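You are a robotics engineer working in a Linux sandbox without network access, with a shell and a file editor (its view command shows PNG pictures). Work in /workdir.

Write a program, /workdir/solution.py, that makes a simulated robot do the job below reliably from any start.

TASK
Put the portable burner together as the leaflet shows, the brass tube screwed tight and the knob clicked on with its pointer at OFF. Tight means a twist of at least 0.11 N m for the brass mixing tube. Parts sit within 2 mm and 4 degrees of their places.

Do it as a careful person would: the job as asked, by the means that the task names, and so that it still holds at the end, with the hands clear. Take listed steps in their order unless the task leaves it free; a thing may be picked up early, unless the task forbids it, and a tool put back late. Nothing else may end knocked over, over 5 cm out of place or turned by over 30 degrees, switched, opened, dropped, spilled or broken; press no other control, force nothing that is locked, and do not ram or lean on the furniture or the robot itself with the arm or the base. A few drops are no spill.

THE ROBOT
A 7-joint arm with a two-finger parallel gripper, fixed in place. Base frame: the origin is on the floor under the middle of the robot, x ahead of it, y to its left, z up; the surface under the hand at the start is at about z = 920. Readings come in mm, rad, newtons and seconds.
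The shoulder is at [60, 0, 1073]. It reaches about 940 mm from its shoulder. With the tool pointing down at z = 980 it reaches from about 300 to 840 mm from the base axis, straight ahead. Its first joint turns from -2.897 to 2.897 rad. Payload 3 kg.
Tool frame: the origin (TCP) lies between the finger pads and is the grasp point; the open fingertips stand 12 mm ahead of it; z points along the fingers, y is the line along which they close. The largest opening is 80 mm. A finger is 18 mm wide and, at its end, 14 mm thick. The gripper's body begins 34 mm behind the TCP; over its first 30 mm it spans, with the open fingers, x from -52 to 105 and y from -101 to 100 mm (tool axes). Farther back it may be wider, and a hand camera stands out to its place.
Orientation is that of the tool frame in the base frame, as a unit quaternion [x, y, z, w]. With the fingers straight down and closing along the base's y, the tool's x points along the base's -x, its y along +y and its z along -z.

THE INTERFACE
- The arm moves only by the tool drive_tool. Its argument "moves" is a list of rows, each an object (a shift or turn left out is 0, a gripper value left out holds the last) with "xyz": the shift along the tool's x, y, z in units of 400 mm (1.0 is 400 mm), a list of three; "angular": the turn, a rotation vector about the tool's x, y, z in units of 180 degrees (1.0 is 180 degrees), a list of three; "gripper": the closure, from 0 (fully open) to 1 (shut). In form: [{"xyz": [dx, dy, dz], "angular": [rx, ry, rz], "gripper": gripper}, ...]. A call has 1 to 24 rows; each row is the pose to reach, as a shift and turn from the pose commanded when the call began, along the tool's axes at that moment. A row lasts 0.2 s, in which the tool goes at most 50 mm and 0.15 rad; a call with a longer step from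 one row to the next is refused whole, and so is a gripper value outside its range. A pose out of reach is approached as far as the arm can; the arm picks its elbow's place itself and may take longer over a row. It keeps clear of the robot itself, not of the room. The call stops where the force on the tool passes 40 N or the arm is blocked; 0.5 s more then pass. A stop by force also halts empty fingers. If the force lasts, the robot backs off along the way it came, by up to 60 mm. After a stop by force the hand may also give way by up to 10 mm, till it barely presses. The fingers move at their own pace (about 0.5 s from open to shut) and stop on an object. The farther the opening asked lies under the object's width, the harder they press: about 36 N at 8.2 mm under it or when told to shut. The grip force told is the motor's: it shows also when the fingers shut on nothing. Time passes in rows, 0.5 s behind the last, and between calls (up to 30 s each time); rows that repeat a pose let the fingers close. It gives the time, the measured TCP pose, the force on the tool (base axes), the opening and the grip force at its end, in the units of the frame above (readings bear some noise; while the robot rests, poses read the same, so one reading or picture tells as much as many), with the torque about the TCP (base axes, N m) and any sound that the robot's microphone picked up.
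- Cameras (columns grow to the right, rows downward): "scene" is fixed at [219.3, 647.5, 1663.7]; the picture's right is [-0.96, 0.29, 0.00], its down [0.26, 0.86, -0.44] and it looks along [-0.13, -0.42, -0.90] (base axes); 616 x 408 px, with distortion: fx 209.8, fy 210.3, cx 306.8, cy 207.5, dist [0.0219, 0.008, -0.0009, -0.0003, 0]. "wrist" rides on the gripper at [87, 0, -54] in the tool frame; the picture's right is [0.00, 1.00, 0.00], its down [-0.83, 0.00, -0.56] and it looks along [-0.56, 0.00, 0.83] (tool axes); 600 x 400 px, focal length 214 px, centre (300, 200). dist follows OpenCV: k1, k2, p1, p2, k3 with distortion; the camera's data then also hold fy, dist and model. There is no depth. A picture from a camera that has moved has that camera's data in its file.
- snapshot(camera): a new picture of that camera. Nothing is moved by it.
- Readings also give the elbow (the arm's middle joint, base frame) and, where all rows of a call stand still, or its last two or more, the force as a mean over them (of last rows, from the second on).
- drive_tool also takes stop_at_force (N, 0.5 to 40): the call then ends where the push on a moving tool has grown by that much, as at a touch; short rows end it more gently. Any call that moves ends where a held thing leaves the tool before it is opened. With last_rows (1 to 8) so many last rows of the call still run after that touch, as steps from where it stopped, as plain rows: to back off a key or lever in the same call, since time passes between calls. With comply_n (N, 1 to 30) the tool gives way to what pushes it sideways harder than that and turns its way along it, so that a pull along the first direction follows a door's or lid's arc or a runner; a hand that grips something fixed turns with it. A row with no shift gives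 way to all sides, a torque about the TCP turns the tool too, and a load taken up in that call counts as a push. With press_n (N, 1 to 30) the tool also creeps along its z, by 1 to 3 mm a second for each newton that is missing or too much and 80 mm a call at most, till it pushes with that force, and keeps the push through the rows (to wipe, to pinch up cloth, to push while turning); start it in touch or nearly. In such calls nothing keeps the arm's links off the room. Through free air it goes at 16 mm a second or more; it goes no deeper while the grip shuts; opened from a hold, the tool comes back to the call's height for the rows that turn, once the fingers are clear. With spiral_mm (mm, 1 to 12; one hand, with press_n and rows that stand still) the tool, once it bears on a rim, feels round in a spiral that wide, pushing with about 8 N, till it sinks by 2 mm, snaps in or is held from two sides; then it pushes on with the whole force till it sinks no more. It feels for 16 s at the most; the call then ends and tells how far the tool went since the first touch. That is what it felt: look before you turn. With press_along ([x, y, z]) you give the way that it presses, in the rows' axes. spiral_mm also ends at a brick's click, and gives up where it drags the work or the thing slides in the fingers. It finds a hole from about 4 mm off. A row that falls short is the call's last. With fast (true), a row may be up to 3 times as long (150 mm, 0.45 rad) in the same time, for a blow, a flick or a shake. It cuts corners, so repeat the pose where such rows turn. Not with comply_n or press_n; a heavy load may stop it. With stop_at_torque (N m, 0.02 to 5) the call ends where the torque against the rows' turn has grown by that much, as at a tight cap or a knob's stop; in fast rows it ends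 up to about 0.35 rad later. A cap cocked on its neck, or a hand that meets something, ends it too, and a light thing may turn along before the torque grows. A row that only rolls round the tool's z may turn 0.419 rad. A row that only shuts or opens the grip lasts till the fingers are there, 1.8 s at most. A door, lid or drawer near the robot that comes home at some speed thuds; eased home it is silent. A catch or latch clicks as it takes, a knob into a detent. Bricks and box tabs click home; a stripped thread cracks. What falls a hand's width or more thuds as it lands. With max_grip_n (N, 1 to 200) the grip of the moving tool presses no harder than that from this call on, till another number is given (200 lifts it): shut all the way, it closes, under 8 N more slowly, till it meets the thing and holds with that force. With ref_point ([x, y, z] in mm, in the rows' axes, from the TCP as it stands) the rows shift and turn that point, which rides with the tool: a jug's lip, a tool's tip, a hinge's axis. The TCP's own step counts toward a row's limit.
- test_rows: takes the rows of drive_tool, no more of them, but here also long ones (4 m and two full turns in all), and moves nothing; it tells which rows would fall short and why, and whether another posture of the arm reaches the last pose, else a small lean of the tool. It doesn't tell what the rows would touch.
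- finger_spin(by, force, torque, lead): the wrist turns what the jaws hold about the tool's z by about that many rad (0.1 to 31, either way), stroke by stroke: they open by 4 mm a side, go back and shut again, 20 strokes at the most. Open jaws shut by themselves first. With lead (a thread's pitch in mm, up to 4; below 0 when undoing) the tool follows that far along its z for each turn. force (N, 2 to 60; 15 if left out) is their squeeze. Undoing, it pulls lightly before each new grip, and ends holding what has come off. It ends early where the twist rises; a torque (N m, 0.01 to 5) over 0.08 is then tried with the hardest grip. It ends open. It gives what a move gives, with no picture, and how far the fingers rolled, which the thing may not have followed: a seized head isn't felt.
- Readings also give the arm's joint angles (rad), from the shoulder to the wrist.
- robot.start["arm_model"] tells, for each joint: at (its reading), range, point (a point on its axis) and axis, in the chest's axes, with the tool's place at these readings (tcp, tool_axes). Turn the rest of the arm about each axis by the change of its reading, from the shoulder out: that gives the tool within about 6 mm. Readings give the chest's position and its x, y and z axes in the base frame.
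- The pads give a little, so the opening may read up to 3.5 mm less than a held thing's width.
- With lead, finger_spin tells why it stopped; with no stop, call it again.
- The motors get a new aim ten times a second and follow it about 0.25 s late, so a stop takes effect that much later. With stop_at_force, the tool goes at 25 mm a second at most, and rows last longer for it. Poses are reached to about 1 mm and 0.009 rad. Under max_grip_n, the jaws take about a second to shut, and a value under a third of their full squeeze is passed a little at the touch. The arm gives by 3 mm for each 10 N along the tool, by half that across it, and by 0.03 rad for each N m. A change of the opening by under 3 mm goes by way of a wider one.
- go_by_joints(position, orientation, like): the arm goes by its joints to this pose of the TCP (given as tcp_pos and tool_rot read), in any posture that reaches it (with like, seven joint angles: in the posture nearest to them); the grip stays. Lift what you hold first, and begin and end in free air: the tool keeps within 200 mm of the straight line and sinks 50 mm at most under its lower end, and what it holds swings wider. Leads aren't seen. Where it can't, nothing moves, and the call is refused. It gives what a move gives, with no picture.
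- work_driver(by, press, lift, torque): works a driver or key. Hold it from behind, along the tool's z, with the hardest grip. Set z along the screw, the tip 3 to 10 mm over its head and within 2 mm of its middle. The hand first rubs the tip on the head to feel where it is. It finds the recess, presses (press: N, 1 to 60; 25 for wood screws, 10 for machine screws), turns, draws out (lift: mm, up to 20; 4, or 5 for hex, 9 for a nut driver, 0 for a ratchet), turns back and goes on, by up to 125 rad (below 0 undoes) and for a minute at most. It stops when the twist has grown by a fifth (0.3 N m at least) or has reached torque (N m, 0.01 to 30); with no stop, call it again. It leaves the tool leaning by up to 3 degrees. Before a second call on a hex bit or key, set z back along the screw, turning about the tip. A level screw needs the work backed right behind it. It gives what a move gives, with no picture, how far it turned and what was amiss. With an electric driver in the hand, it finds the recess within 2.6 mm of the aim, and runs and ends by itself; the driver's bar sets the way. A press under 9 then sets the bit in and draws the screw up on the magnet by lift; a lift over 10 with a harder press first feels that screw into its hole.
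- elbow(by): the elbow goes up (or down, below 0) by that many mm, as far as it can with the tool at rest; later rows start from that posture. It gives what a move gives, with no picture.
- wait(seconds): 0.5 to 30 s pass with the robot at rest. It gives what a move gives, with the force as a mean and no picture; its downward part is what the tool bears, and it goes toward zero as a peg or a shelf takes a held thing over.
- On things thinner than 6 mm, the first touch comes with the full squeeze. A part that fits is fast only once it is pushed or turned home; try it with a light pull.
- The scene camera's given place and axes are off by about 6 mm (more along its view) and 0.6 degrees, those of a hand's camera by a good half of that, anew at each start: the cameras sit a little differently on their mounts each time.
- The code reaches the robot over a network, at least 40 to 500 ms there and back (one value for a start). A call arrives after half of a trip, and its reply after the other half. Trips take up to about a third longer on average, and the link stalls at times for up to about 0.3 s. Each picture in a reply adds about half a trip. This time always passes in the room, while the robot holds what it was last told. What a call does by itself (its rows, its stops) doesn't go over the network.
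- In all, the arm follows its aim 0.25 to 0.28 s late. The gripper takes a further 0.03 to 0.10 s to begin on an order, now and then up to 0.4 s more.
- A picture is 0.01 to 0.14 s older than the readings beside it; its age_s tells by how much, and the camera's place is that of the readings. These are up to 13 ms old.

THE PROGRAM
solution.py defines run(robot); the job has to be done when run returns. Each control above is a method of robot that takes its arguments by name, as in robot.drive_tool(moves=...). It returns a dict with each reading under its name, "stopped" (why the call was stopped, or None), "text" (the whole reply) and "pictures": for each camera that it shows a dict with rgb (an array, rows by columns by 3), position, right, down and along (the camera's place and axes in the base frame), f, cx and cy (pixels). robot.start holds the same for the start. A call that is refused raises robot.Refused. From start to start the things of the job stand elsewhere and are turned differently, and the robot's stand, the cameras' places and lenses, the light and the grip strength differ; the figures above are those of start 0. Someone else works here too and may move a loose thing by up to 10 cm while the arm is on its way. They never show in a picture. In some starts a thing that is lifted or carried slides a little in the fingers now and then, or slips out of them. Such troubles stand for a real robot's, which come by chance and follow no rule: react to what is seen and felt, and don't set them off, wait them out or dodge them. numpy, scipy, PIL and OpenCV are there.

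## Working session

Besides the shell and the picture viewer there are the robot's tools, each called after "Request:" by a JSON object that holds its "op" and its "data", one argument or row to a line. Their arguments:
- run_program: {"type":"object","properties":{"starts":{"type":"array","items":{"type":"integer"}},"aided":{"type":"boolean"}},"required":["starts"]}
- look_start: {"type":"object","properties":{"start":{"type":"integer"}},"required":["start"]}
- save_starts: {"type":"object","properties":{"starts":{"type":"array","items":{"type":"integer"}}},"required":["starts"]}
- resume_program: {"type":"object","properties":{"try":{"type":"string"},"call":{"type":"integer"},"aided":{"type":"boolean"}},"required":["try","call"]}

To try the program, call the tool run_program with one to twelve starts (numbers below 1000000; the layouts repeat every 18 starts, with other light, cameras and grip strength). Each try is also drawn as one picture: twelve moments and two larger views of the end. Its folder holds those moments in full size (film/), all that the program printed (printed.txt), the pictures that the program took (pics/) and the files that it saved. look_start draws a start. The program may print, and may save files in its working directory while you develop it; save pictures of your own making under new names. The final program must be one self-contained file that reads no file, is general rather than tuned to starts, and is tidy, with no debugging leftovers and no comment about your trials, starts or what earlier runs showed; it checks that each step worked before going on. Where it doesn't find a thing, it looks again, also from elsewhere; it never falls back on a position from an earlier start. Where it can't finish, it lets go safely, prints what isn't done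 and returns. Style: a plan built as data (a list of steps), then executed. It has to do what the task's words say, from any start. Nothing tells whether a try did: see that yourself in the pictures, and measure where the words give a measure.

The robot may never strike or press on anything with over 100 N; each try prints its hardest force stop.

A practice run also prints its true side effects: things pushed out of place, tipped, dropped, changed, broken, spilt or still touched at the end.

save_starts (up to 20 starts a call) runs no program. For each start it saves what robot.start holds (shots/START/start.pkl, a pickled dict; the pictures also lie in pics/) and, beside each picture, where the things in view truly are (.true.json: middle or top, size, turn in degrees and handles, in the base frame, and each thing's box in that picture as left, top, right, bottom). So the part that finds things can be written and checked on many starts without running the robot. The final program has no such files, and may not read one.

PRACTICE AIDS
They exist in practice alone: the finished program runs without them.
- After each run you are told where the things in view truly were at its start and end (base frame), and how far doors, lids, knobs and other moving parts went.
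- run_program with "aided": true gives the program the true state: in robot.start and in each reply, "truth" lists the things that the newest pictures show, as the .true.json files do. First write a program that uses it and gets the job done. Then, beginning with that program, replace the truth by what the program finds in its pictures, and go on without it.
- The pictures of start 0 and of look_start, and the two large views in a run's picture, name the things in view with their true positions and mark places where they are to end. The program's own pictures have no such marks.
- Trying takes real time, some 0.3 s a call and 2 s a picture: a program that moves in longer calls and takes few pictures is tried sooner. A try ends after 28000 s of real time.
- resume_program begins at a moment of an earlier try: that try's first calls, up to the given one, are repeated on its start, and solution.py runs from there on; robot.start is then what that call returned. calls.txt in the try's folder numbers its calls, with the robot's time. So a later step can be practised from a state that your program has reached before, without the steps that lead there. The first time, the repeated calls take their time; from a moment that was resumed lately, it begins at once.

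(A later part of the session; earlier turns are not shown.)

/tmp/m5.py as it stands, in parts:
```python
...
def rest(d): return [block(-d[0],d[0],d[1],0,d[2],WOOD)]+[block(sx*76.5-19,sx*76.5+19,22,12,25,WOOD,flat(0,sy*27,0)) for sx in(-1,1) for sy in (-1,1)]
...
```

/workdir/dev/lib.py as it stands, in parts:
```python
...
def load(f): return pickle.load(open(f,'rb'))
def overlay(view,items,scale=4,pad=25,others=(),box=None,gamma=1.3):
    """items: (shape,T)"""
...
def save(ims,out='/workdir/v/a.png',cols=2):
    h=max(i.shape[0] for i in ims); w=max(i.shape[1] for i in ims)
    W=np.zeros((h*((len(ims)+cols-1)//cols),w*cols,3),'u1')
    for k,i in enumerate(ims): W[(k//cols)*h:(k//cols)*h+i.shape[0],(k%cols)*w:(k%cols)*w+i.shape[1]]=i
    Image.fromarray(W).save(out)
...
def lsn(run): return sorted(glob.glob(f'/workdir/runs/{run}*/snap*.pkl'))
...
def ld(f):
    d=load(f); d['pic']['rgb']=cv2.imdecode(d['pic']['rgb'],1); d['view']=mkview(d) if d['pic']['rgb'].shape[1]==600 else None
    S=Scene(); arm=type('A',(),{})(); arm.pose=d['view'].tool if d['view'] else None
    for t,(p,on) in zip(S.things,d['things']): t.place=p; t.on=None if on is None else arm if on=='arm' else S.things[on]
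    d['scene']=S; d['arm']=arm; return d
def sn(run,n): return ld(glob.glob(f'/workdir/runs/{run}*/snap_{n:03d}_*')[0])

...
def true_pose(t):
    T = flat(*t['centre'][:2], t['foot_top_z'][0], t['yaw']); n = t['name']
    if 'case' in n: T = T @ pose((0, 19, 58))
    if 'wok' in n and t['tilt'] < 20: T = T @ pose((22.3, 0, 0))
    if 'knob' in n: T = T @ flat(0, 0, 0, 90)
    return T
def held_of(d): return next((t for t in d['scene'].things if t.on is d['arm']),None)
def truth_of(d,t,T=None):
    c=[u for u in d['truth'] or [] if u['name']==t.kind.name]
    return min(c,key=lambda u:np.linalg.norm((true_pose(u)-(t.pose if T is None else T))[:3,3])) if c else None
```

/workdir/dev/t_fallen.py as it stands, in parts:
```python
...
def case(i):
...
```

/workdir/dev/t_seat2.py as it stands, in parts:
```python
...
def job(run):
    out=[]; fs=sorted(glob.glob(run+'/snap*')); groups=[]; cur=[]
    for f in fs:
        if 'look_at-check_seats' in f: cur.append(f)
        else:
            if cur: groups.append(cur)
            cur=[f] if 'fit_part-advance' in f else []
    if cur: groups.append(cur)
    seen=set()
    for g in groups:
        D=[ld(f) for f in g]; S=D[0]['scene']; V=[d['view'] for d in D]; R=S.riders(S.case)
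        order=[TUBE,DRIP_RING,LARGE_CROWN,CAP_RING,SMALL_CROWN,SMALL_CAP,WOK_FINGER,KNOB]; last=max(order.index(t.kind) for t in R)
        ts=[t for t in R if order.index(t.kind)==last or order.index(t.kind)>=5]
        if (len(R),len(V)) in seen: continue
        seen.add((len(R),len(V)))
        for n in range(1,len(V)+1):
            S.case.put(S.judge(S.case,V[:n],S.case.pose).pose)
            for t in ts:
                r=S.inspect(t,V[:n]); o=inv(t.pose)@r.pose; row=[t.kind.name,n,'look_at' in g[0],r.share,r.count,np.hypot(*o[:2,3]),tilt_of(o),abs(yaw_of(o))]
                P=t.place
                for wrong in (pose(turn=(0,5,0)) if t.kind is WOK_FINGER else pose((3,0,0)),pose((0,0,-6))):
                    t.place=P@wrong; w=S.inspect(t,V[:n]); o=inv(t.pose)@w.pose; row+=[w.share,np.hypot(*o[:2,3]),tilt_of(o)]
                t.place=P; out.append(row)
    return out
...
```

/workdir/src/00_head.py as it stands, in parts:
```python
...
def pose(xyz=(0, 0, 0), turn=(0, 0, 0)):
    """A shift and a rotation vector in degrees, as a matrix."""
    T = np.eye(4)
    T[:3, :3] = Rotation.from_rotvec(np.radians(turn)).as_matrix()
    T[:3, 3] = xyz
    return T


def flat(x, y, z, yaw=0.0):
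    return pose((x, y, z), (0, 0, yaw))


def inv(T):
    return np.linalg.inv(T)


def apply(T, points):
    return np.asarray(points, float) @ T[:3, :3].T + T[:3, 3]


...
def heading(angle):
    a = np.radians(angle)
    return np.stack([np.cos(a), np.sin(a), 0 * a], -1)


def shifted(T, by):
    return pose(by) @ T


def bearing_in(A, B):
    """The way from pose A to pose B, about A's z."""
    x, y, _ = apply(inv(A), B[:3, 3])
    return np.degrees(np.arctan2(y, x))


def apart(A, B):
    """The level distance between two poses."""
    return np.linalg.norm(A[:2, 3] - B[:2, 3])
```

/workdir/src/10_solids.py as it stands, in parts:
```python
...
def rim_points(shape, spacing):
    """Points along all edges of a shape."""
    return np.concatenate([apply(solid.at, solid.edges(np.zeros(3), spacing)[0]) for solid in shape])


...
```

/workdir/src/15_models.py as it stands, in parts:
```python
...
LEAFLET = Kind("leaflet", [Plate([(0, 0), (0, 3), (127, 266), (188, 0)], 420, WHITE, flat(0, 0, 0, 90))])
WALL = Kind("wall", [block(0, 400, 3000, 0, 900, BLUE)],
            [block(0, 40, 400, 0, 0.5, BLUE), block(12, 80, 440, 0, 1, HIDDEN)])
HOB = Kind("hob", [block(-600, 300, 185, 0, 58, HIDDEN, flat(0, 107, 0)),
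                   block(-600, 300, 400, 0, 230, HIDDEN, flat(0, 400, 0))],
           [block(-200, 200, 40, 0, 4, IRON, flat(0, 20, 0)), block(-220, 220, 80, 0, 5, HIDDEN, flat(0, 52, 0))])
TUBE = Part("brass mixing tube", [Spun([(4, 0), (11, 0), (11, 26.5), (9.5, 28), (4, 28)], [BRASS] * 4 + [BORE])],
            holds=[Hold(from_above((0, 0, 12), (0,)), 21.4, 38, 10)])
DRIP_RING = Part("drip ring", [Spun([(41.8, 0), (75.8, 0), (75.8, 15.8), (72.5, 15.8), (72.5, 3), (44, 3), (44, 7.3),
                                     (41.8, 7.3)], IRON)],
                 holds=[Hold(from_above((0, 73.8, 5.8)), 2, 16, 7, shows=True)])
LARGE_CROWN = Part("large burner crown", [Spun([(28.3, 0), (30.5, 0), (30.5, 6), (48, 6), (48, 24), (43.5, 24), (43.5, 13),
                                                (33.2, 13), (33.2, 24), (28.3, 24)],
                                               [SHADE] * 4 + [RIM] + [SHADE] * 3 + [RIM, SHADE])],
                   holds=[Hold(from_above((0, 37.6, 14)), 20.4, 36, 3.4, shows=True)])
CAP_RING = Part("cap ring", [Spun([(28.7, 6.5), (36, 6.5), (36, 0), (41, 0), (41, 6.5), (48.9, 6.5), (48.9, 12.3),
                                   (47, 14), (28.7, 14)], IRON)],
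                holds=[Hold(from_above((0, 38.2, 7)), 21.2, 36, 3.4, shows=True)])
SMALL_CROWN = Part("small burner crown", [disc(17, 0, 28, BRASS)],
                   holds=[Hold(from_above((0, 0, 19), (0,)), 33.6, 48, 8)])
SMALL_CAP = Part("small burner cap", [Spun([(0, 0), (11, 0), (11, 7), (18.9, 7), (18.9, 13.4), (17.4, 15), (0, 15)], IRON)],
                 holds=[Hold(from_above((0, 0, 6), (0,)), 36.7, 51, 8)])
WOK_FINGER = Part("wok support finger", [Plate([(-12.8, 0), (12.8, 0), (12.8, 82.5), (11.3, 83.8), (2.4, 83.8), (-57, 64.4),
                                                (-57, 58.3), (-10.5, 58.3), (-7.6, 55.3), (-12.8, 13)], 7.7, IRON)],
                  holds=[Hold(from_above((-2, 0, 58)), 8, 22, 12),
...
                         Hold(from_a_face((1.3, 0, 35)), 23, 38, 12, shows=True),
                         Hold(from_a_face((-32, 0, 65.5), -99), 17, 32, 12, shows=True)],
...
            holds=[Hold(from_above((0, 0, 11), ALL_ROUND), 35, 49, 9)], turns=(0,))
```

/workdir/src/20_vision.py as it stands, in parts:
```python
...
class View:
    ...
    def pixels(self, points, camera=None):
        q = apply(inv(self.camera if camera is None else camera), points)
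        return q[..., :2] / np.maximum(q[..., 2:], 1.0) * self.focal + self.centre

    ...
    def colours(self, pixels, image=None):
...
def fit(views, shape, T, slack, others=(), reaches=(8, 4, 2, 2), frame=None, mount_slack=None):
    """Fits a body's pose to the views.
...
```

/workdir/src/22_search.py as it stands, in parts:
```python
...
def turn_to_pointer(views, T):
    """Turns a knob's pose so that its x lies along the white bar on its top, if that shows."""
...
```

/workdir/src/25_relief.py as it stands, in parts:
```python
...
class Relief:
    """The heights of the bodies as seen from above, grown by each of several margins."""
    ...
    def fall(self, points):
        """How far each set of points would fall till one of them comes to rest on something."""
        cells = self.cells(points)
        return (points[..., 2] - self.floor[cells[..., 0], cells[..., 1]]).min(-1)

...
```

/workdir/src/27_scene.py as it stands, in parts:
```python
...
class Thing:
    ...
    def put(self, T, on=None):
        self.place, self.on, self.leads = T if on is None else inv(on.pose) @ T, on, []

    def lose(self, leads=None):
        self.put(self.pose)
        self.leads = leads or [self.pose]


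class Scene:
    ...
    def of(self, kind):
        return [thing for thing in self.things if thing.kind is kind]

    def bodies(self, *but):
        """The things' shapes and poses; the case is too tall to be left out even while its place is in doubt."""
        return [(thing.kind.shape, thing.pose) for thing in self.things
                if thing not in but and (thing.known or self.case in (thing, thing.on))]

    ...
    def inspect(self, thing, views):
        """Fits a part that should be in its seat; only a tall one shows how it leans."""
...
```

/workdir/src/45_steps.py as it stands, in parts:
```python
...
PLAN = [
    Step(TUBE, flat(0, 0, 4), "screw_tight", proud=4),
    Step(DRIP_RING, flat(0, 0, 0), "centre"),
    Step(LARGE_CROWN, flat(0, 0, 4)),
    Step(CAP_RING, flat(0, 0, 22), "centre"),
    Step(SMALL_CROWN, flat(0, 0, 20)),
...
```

View /workdir/v/a.png

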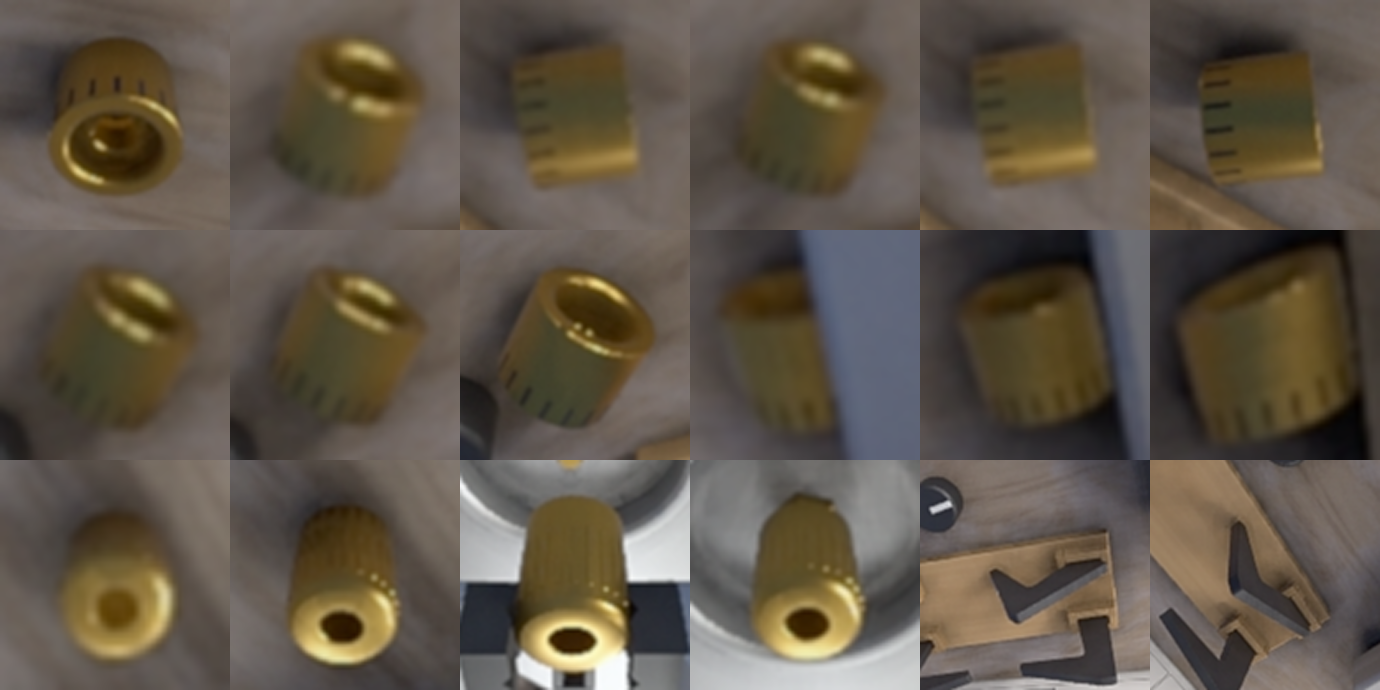

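```bash
cd /workdir && export OMP_NUM_THREADS=1 OPENBLAS_NUM_THREADS=1 && cat > dev/t_slide.py <<'E'
exec(open('/workdir/dev/lib.py').read())
def job(f):
    raw=load(f)
    if not raw['truth']: return None
    d=ld(f); S=d['scene']; h=held_of(d); v=d['view']
    if v is None or h is None or h.kind in (DRIP_RING,LARGE_CROWN,CAP_RING) or not 0.6<d['gap']: return None
    if h.kind is WOK_FINGER and d['gap']>12: return None
    u=truth_of(d,h)
    if u is None or apart(true_pose(u),h.pose)>5 or u['tilt']>4: return None
    z=true_pose(u)[2,3]; out=[]; others=S.bodies(h)
    for dz in (0,6):
        T=shifted(h.pose,(0,0,dz))
        if h.kind is KNOB: T=turn_to_pointer([v],T)
        fits=[fit([v],h.kind.shape,shifted(T,(0,0,-k)),[.3,.3,3,0,0,0],others,(4,3,2,2)) for k in (0,4,8,12)]
        r=max(fits,key=lambda r:r.evidence)
        out+=[r.pose[2,3]-z,r.share,r.count]
    return (f[14:35],h.kind.name,h.pose[2,3]-z,*out)
from multiprocessing import Pool
fs=sorted(f for r in ('020','022','024') for f in glob.glob(f'/workdir/runs/{r}*/snap*') if 'bring_over' in f)
with Pool(2) as p: R=[r for r in p.map(job,fs,4) if r]
for name in sorted({r[1] for r in R}):
    A=np.array([r[2:] for r in R if r[1]==name]); print(name,len(A)); print(np.percentile(A,(0,5,50,95,100),axis=0))
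for r in R:
    if max(abs(r[3]),abs(r[6]))>2 and 'wok' not in r[1]: print(r[0],r[1],np.array(r[2:]).round(1).tolist())
E
time python3 dev/t_slide.py
```

```text
brass mixing tube 39
[[-0.76 -0.35  0.55 20.   -2.16  0.4  20.  ]
 [-0.5  -0.25  0.66 25.6  -0.34  0.43 26.5 ]
 [ 0.1   0.31  0.86 37.    0.33  0.86 37.  ]
 [ 5.61  1.36  1.   45.4   2.29  1.   45.4 ]
 [ 6.26  3.63  1.   50.    3.65  1.   50.  ]]
gas knob 33
[[-0.95 -0.24  0.6  45.   -0.06  0.41 44.  ]
 [-0.34 -0.04  0.62 52.    0.06  0.47 52.2 ]
 [ 0.13  0.56  0.78 62.    0.6   0.67 62.  ]
 [ 0.5   1.02  1.   78.8   0.98  0.82 73.  ]
 [ 0.78  1.28  1.   81.    1.39  0.87 73.  ]]
small burner cap 32
[[-0.51 -0.96  0.48  2.   -2.14  0.48  6.  ]
 [-0.28 -0.67  0.54 17.55 -0.86  0.6  16.1 ]
 [ 0.18  0.24  0.84 20.    0.33  0.84 20.  ]
 [ 2.52  1.27  1.   24.35  4.04  1.   24.9 ]
 [ 5.67  1.47  1.   44.    7.27  1.   44.  ]]
small burner crown 32
[[-0.39 -0.09  0.43 30.   -0.14  0.43 30.  ]
 [-0.3  -0.07  0.56 32.   -0.07  0.59 32.  ]
 [ 0.17  0.76  0.75 35.    0.89  0.76 35.  ]
 [ 0.54  1.56  0.9  46.35  1.61  0.92 46.45]
 [ 3.42  1.73  0.97 49.    1.87  0.97 48.  ]]
wok support finger 108
[[ -0.69 -13.56   0.43  14.    -6.84   0.41  14.  ]
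 [ -0.45  -4.21   0.66  18.    -3.32   0.61  18.  ]
 [  0.11   0.14   0.91  41.5    0.45   0.92  41.  ]
 [  0.81   2.03   1.    82.95   1.8    1.    82.6 ]
 [ 23.    13.33   1.    91.    15.69   1.    91.  ]]
020_start50/snap_027_ brass mixing tube [0.3, 0.3, 0.9, 38.0, 2.3, 0.4, 37.0]
022_start17/snap_031_ brass mixing tube [0.4, 0.4, 0.9, 40.0, -2.2, 0.4, 44.0]
022_start6/snap_026_b brass mixing tube [0.2, 0.5, 0.9, 37.0, 2.4, 0.4, 35.0]
022_start6/snap_135_b small burner cap [0.3, 0.1, 1.0, 2.0, -2.1, 0.7, 6.0]
024_start4/snap_088_b brass mixing tube [6.2, 3.6, 0.6, 44.0, 3.6, 0.6, 44.0]
024_start4/snap_118_b brass mixing tube [4.9, 2.2, 0.5, 44.0, 2.3, 0.5, 44.0]
024_start7/snap_131_b small burner cap [0.3, 0.6, 0.6, 22.0, 7.2, 0.6, 17.0]
024_start8/snap_180_b small burner cap [0.3, 0.8, 0.6, 20.0, 7.3, 0.8, 15.0]
real	0m20.223s
user	0m39.415s
sys	0m0.160s
```

```bash
cd /workdir && export OMP_NUM_THREADS=1 OPENBLAS_NUM_THREADS=1 && cat > dev/t_absent.py <<'E'
exec(open('/workdir/dev/lib.py').read())
def lost(self, thing, T, views):
    out=0
    for other in self.things:
        if other is not thing and other.known and apart(other.pose, T) < 130 and other.kind not in (WALL,HOB,LEAFLET):
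            bare, hidden = (fit(views, other.kind.shape, other.pose, [1,1,0,0,0,0], self.bodies(thing, other) + extra, (2,2)).evidence for extra in ([], [(thing.kind.shape,T)]))
            out += bare - hidden
    return out
ORDER=[TUBE,DRIP_RING,LARGE_CROWN,CAP_RING,SMALL_CROWN,SMALL_CAP]
def job(f):
    d=ld(f); S=d['scene']; v=d['view']
    if v is None or not d['truth']: return []
    on=[k for k in ORDER if S.of(k)[0].on is S.case]
    if not on or any(t.on is S.case for t in S.of(WOK_FINGER)) or '024_start8' in f or '024_start4' in f: return []
    out=[]; k=ORDER.index(on[-1])
    for present,kind in ((1,ORDER[k]),(0,ORDER[k+1] if k<5 else None)):
        if kind is None: continue
        t=S.of(kind)[0]
        if not present: t.put(S.case.pose@PLAN[k+1].seat,S.case)
        r=S.inspect(t,[v]); l=lost(S,t,r.pose,[v]); out.append((f[14:35],kind.name,present,r.share,r.count,l,r.evidence-l))
    return out
from multiprocessing import Pool
fs=sorted(f for r in ('020','024') for f in glob.glob(f'/workdir/runs/{r}*/snap*') if 'fit_part-advance' in f)
with Pool(2) as p: R=[r for o in p.map(job,fs,4) for r in o]
for k in ORDER:
  for pr in (1,0):
    A=np.array([r[3:] for r in R if r[1]==k.name and r[2]==pr])
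    if len(A): print(k.name,pr,len(A),*[np.percentile(A[:,c],(0,10,50,90,100)).round(2 if c==0 else 0).tolist() for c in range(4)])
E
time python3 dev/t_absent.py
```

```text
brass mixing tube 1 21 [0.72, 0.78, 0.82, 0.89, 0.91] [78.0, 79.0, 81.0, 83.0, 83.0] [-30.0, -23.0, -20.0, -16.0, -13.0] [60.0, 65.0, 71.0, 84.0, 87.0]
drip ring 1 21 [0.48, 0.55, 0.61, 0.75, 0.76] [139.0, 144.0, 150.0, 160.0, 164.0] [-90.0, -73.0, -66.0, -40.0, 7.0] [14.0, 62.0, 100.0, 118.0, 159.0]
drip ring 0 21 [0.02, 0.1, 0.16, 0.2, 0.26] [111.0, 117.0, 128.0, 154.0, 156.0] [-32.0, -2.0, 24.0, 43.0, 59.0] [-139.0, -138.0, -117.0, -74.0, -51.0]
large burner crown 1 21 [0.59, 0.64, 0.81, 0.93, 0.94] [337.0, 340.0, 344.0, 350.0, 351.0] [-90.0, -89.0, -70.0, -54.0, -40.0] [124.0, 187.0, 274.0, 360.0, 379.0]
large burner crown 0 21 [0.13, 0.17, 0.2, 0.26, 0.27] [375.0, 385.0, 394.0, 409.0, 412.0] [-35.0, 13.0, 41.0, 66.0, 81.0] [-320.0, -300.0, -271.0, -227.0, -219.0]
cap ring 1 20 [0.58, 0.68, 0.75, 0.85, 0.91] [89.0, 93.0, 101.0, 103.0, 109.0] [-305.0, -262.0, -228.0, -214.0, -200.0] [242.0, 244.0, 284.0, 323.0, 362.0]
cap ring 0 21 [0.14, 0.19, 0.23, 0.3, 0.34] [79.0, 86.0, 93.0, 111.0, 120.0] [-34.0, 50.0, 206.0, 278.0, 307.0] [-358.0, -332.0, -249.0, -92.0, -31.0]
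small burner crown 1 19 [0.41, 0.47, 0.58, 0.67, 0.69] [47.0, 69.0, 77.0, 78.0, 79.0] [-62.0, -49.0, -33.0, -21.0, -16.0] [31.0, 34.0, 44.0, 60.0, 75.0]
small burner crown 0 20 [0.05, 0.09, 0.21, 0.27, 0.31] [50.0, 53.0, 55.0, 59.0, 63.0] [-11.0, -2.0, 21.0, 30.0, 34.0] [-72.0, -70.0, -57.0, -24.0, -21.0]
small burner cap 1 19 [0.58, 0.64, 0.73, 0.8, 0.87] [51.0, 56.0, 58.0, 61.0, 63.0] [-38.0, -37.0, -29.0, -26.0, -23.0] [38.0, 44.0, 57.0, 67.0, 74.0]
small burner cap 0 19 [0.26, 0.28, 0.33, 0.39, 0.44] [46.0, 57.0, 60.0, 62.0, 63.0] [-12.0, -9.0, 14.0, 28.0, 97.0] [-117.0, -46.0, -32.0, -15.0, -4.0]
real	0m17.574s
user	0m33.599s
sys	0m0.151s
```

```bash
cd /workdir && export OMP_NUM_THREADS=1 OPENBLAS_NUM_THREADS=1 && cat > dev/t_end.py <<'E'
exec(open('/workdir/dev/lib.py').read())
def ribbing(views,T,r,z0):
    out=0
    for view in views:
        ways=bearing_in(T,view.camera)+np.arange(-45,46,2)
        light=view.colours(view.pixels(apply(T,r*heading(ways)+np.arange(z0,z0+5)[:,None,None]*(0,0,1)))).mean((0,2))
        out+=np.std(ndimage.gaussian_filter1d(np.log(light+10),1.5,order=2,mode='nearest')[4:-4])
    return out*1000
for kind,r in ((TUBE,11),(SMALL_CROWN,17)):
    A=[]
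    for f in sorted(glob.glob('/workdir/runs/024*/snap*pick_up-*'))+sorted(glob.glob('/workdir/runs/024*/snap*bring_over*')):
        raw=load(f); i=9 if kind is TUBE else 8
        d=ld(f); t=d['scene'].of(kind)[0]; v=d['view']
        if t.place is None or not t.known or apart(v.tool,t.pose)>15 or t.on is d['scene'].case: continue
        u=truth_of(d,t)
        if u and u['tilt']<3: A.append([ribbing([v],true_pose(u),r,z) for z in (1,5,9,13,17,21)])
    print(kind.name,len(A)); print(np.percentile(A,(10,50,90),axis=0))
S=sn('024_start3',128)['scene']; t=S.of(SMALL_CROWN)[0]; t.lose()
for ns,c in (((126,),(688,149)),((126,128),(688,149)),((141,143),(684,129)),((153,155,157),(523,262)),((153,155,157,159),(523,262))):
    V=[sn('024_start3',n)['view'] for n in ns]
    W=[]
    for yaw in range(0,360,20): W.append(flat(c[0]+2,c[1]-1,920,yaw)@pose((0,14,17),(90,0,0)))
    W.append(flat(c[0]+2,c[1]-1,920))
    F=[fit(V,SMALL_CROWN.shape,T,[3,3,0,0,0,10],S.bodies(t),(5,3,2,2),frame=flat(*apply(T,(0,0,14)))) for T in W]
    b=max(F,key=lambda f:f.evidence); print(ns,'upright',round(F[-1].share,2),F[-1].count,'best',round(b.share,2),b.count,b.pose[:3,2],apply(b.pose,(0,0,14)),'low/high',ribbing(V,b.pose,17,2),ribbing(V,b.pose,17,22))
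E
time python3 dev/t_end.py
```

```text
brass mixing tube 34
[[ 2.21  1.35  2.62  3.92  4.98  6.31]
 [ 4.36  2.54  4.3   6.31  7.06 10.84]
 [11.35 11.41  8.47 10.46 12.5  18.37]]
small burner crown 22
[[ 2.46  1.83  2.03  2.18  5.37 30.26]
 [ 4.02  2.57  3.03  3.56 10.29 44.19]
 [21.84  4.45  6.74  5.61 20.13 69.16]]
(126,) upright 0.78 59 best 0.77 84 [ 1.   -0.04  0.  ] [687.8  148.63 937.  ] low/high 7.9976974 11.542545
(126, 128) upright 0.55 117 best 0.79 165 [ 0.99 -0.1   0.  ] [688.22 148.89 937.  ] low/high 11.9383335 35.920776
(141, 143) upright 0.64 114 best 0.77 169 [-0.96  0.29  0.  ] [683.64 128.93 937.  ] low/high 28.944145 9.3929825
(153, 155, 157) upright 0.4 145 best 0.76 200 [-0.7  -0.72  0.  ] [519.91 261.56 937.  ] low/high 65.92554 21.111801
(153, 155, 157, 159) upright 0.43 201 best 0.57 293 [ 0.71 -0.71  0.  ] [522.81 261.94 937.  ] low/high 18.276714 10.974935
real	0m6.479s
user	0m6.338s
sys	0m0.112s
```

```bash
cd /workdir && export OMP_NUM_THREADS=1 OPENBLAS_NUM_THREADS=1 && cat > dev/e32.py <<'E'
exec(open('/workdir/dev/lib.py').read())
fs=[f for f in lsn('024_start41') if 'find' in f][:3]; D=[ld(f) for f in fs]; V=[d['view'] for d in D]; S=D[0]['scene']
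t=[t for t in S.of(WOK_FINGER) if t.place is None][0]; others=S.bodies(t); rim=rim_points(WOK_FINGER.shape,8)
best=[]
for tilt in (51,-51):
  for ax in range(0,360,30):
    for dy in (-15,0,15):
      T=pose((730,-225,950))@pose(turn=tilt*heading(ax))@flat(0,0,0,83+dy)@pose((22,0,-42))
      r=fit(V,WOK_FINGER.shape,T,[6,6,4,10,10,10],others,(8,6,4,3,2,2)); best.append(r)
best.sort(key=lambda r:-r.evidence)
R=Relief(others)
for r in best[:4]: print(round(r.share,2),r.count,r.pose[:3,3],'normal',r.pose[:3,1],'up',r.pose[:3,2],'fall',R.fall(apply(r.pose,rim)))
b=best[0]; pickle.dump(b.pose,open('/workdir/dev/lean41.pkl','wb'))
print('rest',S.rest.pose[:3,3],inv(S.rest.pose)@b.pose)
save([overlay(v,[(WOK_FINGER.shape,b.pose)],scale=450,pad=40,others=others) for v in V],cols=3)
E
time python3 dev/e32.py
```

```text
0.98 332 [ 735.74 -178.3   941.51] normal [-0.99  0.12  0.  ] up [-0.09 -0.78  0.63] fall -13.481780495535418
0.98 332 [ 735.74 -178.3   941.51] normal [-0.99  0.12  0.  ] up [-0.09 -0.78  0.63] fall -13.481780495509156
0.98 329 [ 735.58 -178.22  941.64] normal [-0.99  0.12  0.  ] up [-0.09 -0.78  0.62] fall -13.356078745565242
0.98 329 [ 735.58 -178.22  941.64] normal [-0.99  0.12  0.  ] up [-0.09 -0.78  0.62] fall -13.356078745569562
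rest [ 752.56 -269.37  920.  ] [[ -0.63  -0.     0.78 -88.57]
 [  0.    -1.    -0.   -27.06]
 [  0.78   0.     0.63  21.51]
 [  0.     0.     0.     1.  ]]
real	0m7.853s
user	0m7.755s
sys	0m0.092s
```

View /workdir/v/a.png

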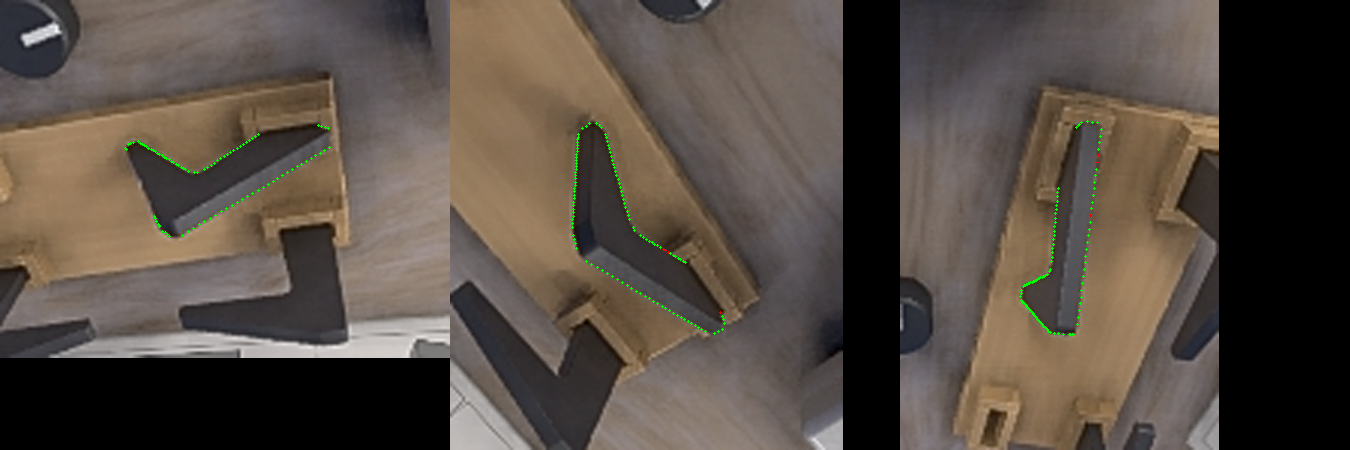

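```bash
cd /workdir && wc -l src/*.py && cat src/00_head.py src/15_models.py
```

```text
   88 src/00_head.py
   29 src/05_paint.py
  120 src/10_solids.py
  159 src/15_models.py
  163 src/20_vision.py
  111 src/22_search.py
   37 src/25_relief.py
  117 src/27_scene.py
  136 src/30_arm.py
   89 src/35_plan.py
   48 src/45_steps.py
  441 src/50_job.py
 1538 total
"""Puts the portable burner together as its leaflet shows.

Every part is found by fitting its outline to the hand camera's pictures, is
measured again in the fingers, set down by feel and checked in its place.
Lengths are in mm, angles in degrees, poses are 4 x 4 matrices.
"""
import re
from contextlib import suppress
from copy import copy
from dataclasses import dataclass

import cv2
import numpy as np
from scipy import ndimage
from scipy.spatial.transform import Rotation


class Setback(Exception):
    """Something went wrong that another attempt may put right."""


class Stuck(Exception):
    """The job can't be finished."""


# ---------------------------------------------------------------- poses

def pose(xyz=(0, 0, 0), turn=(0, 0, 0)):
    """A shift and a rotation vector in degrees, as a matrix."""
    T = np.eye(4)
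    T[:3, :3] = Rotation.from_rotvec(np.radians(turn)).as_matrix()
    T[:3, 3] = xyz
    return T


def flat(x, y, z, yaw=0.0):
    return pose((x, y, z), (0, 0, yaw))


def inv(T):
    return np.linalg.inv(T)


def apply(T, points):
    return np.asarray(points, float) @ T[:3, :3].T + T[:3, 3]


def turn_of(T):
    return np.degrees(Rotation.from_matrix(T[:3, :3]).as_rotvec())


def yaw_of(T):
    return np.degrees(np.arctan2(T[1, 0], T[0, 0]))


def tilt_of(T):
    return np.degrees(np.arccos(np.clip(T[2, 2], -1, 1)))


def wrap(angle):
    return (angle + 180) % 360 - 180


def unit(v):
    v = np.asarray(v, float)
    return v / np.maximum(np.linalg.norm(v, axis=-1, keepdims=True), 1e-9)


def heading(angle):
    a = np.radians(angle)
    return np.stack([np.cos(a), np.sin(a), 0 * a], -1)


def shifted(T, by):
    return pose(by) @ T


def bearing_in(A, B):
    """The way from pose A to pose B, about A's z."""
    x, y, _ = apply(inv(A), B[:3, 3])
    return np.degrees(np.arctan2(y, x))


def apart(A, B):
    """The level distance between two poses."""
    return np.linalg.norm(A[:2, 3] - B[:2, 3])


# ---------------------------------------------------------------- the hand

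CAMERA_ON_TOOL = pose((86.45, 0, -53.8), (0, -34.2, 0)) @ pose(turn=(0, 0, 90))
POINT_DOWN = pose(turn=(0, 180, 0))
SHOULDER = np.array([60.0, 0, 1073])
FINGERTIP = 12.0


def gripper_shape(gap):
    """What the hand hides in its own camera's pictures, with a little to spare."""
    finger = [(-1, 13), (15.5, 13), (17, -6), (28, -22), (28, -36), (12, -36), (10, -20), (-1, -7)]
    finger = np.add(finger, (gap / 2, 0))
    return [Plate(finger, 22, HIDDEN, flat(0, 0, 0, side)) for side in (90, -90)] + [
        block(-30, 24, 220, -100, -31, HIDDEN)]


def box_points(xs, ys, zs, spacing=6):
    """A lattice of points on the faces of a box."""
    axes = [np.linspace(low, high, int((high - low) / spacing) + 2) for low, high in (xs, ys, zs)]
    points = np.stack(np.meshgrid(*axes), -1).reshape(-1, 3)
    return points[((points == points.min(0)) | (points == points.max(0))).any(1)]


def finger_points(gap):
    one = np.concatenate([box_points((-9, 9), (gap / 2, gap / 2 + thick), zs)
                          for thick, zs in ((14, (-6, 12)), (20, (-14, -6)), (26, (-34, -14)))])
    return np.concatenate([one, one * (1, -1, 1)])


HAND_POINTS = np.concatenate([
    box_points((-18, 18), (-101, 101), (-52, -34), 8),    # body
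    box_points((-22, 22), (-101, 101), (-75, -52), 12),
    box_points((-31, 31), (-101, 101), (-105, -75), 20),
    box_points((-52, -22), (-16, 16), (-80, -44), 8),     # box on its back
    box_points((22, 75), (-8, 8), (-90, -62), 8),         # camera's arm
    box_points((69, 109), (-14, 14), (-75, -48), 8),      # camera
    box_points((80, 100), (-14, 14), (-48, -38), 8),
    rim_points([disc(46, -270, -100, HIDDEN)], 12)])      # wrist


def leaning(lean):
    """The tool's pose with the fingertips at the origin and the hand leaning towards x."""
    return pose(turn=(0, lean, 0)) @ POINT_DOWN @ pose((0, 0, -FINGERTIP))


def from_above(spot, yaws=(0, 180)):
    """Poses of the tool with the fingertips reaching down to a spot."""
    return [flat(*spot, yaw) @ pose((0, 0, 9 * abs(heading(lean)[1]))) @ leaning(lean)
            for lean in sorted(range(-30, 31, 5), key=abs) for yaw in yaws]


def from_a_face(spot, turn=0, leans=(90, 70, 110)):
    """Poses of the tool across a plate that lies flat, with the fingertips just short of its lower face."""
    return [pose(spot, (0, turn, 0)) @ flat(0, 0, 0, face)
            @ pose((9 * abs(heading(lean)[0]) - 1.6, 0, -6.4 * heading(2 * lean)[1])) @ leaning(lean) @ flat(0, 0, 0, roll)
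            for lean in leans for face in (90, 270) for roll in (0, 180)]


@dataclass(eq=False)
class Hold:
    """A way to hold a part."""
    grips: list            # the poses that the tool may have in the part's frame
    width: float           # between the pads
    opening: float         # of the fingers as they come down
    release: float         # by how much they open to let go
    shows: bool = False    # whether the camera sees enough of the held part to measure it

    def opening_at(self, T):
        """On the case there is no room to open wider than it takes to let go."""
        return self.opening if T[2, 3] < CASE_Z - 1 else self.width + self.release

    def suits(self, gap):
        return max(0.6, self.width - 2.5) < gap < self.width + 2.5


# ---------------------------------------------------------------- the things

TABLE_Z = 920.0
CASE_Z = TABLE_Z + 58
SLOT_ANGLES = (315, 225, 45, 135)
ALL_ROUND = tuple(range(0, 360, 5))
LYING = pose(turn=(-90, 0, 0))


@dataclass(eq=False)
class Kind:
    """A kind of thing: its shape and, if only some of that is to be searched for, that pattern."""
    name: str
    shape: list
    pattern: list = None


@dataclass(eq=False)
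class Part(Kind):
    """A kind of thing that gets picked up. Its frame lies in its foot."""
    holds: list = None
    turns: tuple = ALL_ROUND    # about its z, that leave the part the same
    rolls: tuple = (0,)         # about its x, in which it can lie on a flat surface

    def ways_to_lie(self, step):
        """Its poses on a flat surface, around the origin, with yaws that far apart."""
        ways = []
        for roll in self.rolls:
            rolled = pose(turn=(roll, 0, 0))
            rim = apply(rolled, rim_points(self.shape, 8))
            centred = shifted(rolled, -rim.min(0) - np.ptp(rim, axis=0) * (0.5, 0.5, 0))
            ways += [flat(0, 0, 0, yaw) @ centred for yaw in range(0, 360, step if len(self.turns) == 1 else 360)]
        return ways


# The case's frame lies in the foot of the jet, with y pointing from the valve stem to the jet.
SLOTS = [block(84.8, 119.3, 16.6, 0.4, 13.3, IRON, flat(0, 0, 0, angle)) for angle in SLOT_ANGLES]
JET = [Spun([(31, 0), (39, 0), (39, 12), (31, 12)], STEEL), disc(3.4, 0, 13, BRASS)]
HOUSING = [block(-118, 118, 258, TABLE_Z - CASE_Z, 0, STEEL, flat(0, -19, 0))]
OFF_MARK = (0, -90.3, 1)
CASE = Kind("case", SLOTS + JET + HOUSING + [
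    Plate([(0, -96.1), (4.5, -87.4), (-4.5, -87.4)], 0.2, RED, flat(0, 0, 0.9) @ LYING),
    Plate(8.6 * heading(np.arange(30, 390, 60))[:, :2], 3.6, BRASS, flat(0, 0, 2.3) @ LYING)], SLOTS + HOUSING)

REST_SLOTS = [flat(78 * sx, 27 * sy, 12, 90 - 90 * sx) for sx in (-1, 1) for sy in (-1, 1)]
REST_BOARD = [block(-100, 100, 89, 0, 12, WOOD)]
REST = Kind("finger rest", REST_BOARD + [block(-21, 21, 23, 0, 13, WOOD, T) for T in REST_SLOTS], REST_BOARD)

LEAFLET = Kind("leaflet", [Plate([(0, 0), (0, 3), (127, 266), (188, 0)], 420, WHITE, flat(0, 0, 0, 90))])
WALL = Kind("wall", [block(0, 400, 3000, 0, 900, BLUE)],
            [block(0, 40, 400, 0, 0.5, BLUE), block(12, 80, 440, 0, 1, HIDDEN)])
HOB = Kind("hob", [block(-600, 300, 185, 0, 58, HIDDEN, flat(0, 107, 0)),
                   block(-600, 300, 400, 0, 230, HIDDEN, flat(0, 400, 0))],
           [block(-200, 200, 40, 0, 4, IRON, flat(0, 20, 0)), block(-220, 220, 80, 0, 5, HIDDEN, flat(0, 52, 0))])

TUBE = Part("brass mixing tube", [Spun([(4, 0), (11, 0), (11, 26.5), (9.5, 28), (4, 28)], [BRASS] * 4 + [BORE])],
            holds=[Hold(from_above((0, 0, 12), (0,)), 21.4, 38, 10)])
DRIP_RING = Part("drip ring", [Spun([(41.8, 0), (75.8, 0), (75.8, 15.8), (72.5, 15.8), (72.5, 3), (44, 3), (44, 7.3),
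                                     (41.8, 7.3)], IRON)],
                 holds=[Hold(from_above((0, 73.8, 5.8)), 2, 16, 7, shows=True)])
LARGE_CROWN = Part("large burner crown", [Spun([(28.3, 0), (30.5, 0), (30.5, 6), (48, 6), (48, 24), (43.5, 24), (43.5, 13),
                                                (33.2, 13), (33.2, 24), (28.3, 24)],
                                               [SHADE] * 4 + [RIM] + [SHADE] * 3 + [RIM, SHADE])],
                   holds=[Hold(from_above((0, 37.6, 14)), 20.4, 36, 3.4, shows=True)])
CAP_RING = Part("cap ring", [Spun([(28.7, 6.5), (36, 6.5), (36, 0), (41, 0), (41, 6.5), (48.9, 6.5), (48.9, 12.3),
                                   (47, 14), (28.7, 14)], IRON)],
                holds=[Hold(from_above((0, 38.2, 7)), 21.2, 36, 3.4, shows=True)])
SMALL_CROWN = Part("small burner crown", [disc(17, 0, 28, BRASS)],
                   holds=[Hold(from_above((0, 0, 19), (0,)), 33.6, 48, 8)])
SMALL_CAP = Part("small burner cap", [Spun([(0, 0), (11, 0), (11, 7), (18.9, 7), (18.9, 13.4), (17.4, 15), (0, 15)], IRON)],
                 holds=[Hold(from_above((0, 0, 6), (0,)), 36.7, 51, 8)])
WOK_FINGER = Part("wok support finger", [Plate([(-12.8, 0), (12.8, 0), (12.8, 82.5), (11.3, 83.8), (2.4, 83.8), (-57, 64.4),
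                                                (-57, 58.3), (-10.5, 58.3), (-7.6, 55.3), (-12.8, 13)], 7.7, IRON)],
                  holds=[Hold(from_above((-2, 0, 58)), 8, 22, 12),
                         Hold(from_a_face((-22.1, 0, 61), leans=(90, 70, 110, 50, 45, 40)), 69.8, 80, 10, shows=True),
                         Hold(from_a_face((1.3, 0, 35)), 23, 38, 12, shows=True),
                         Hold(from_a_face((-32, 0, 65.5), -99), 17, 32, 12, shows=True)],
                  turns=(0,), rolls=(0, 90, -90))
POINTER_TOP = 22.6
KNOB_BODY = [Spun([(0, 0), (17.8, 0), (17.8, 20.2), (16.3, 21.7), (0, 21.7)], IRON)]
KNOB = Part("gas knob", KNOB_BODY + [block(0.2, 16.1, 4.8, 21.6, POINTER_TOP, WHITE)], KNOB_BODY,
            holds=[Hold(from_above((0, 0, 11), ALL_ROUND), 35, 49, 9)], turns=(0,))
```

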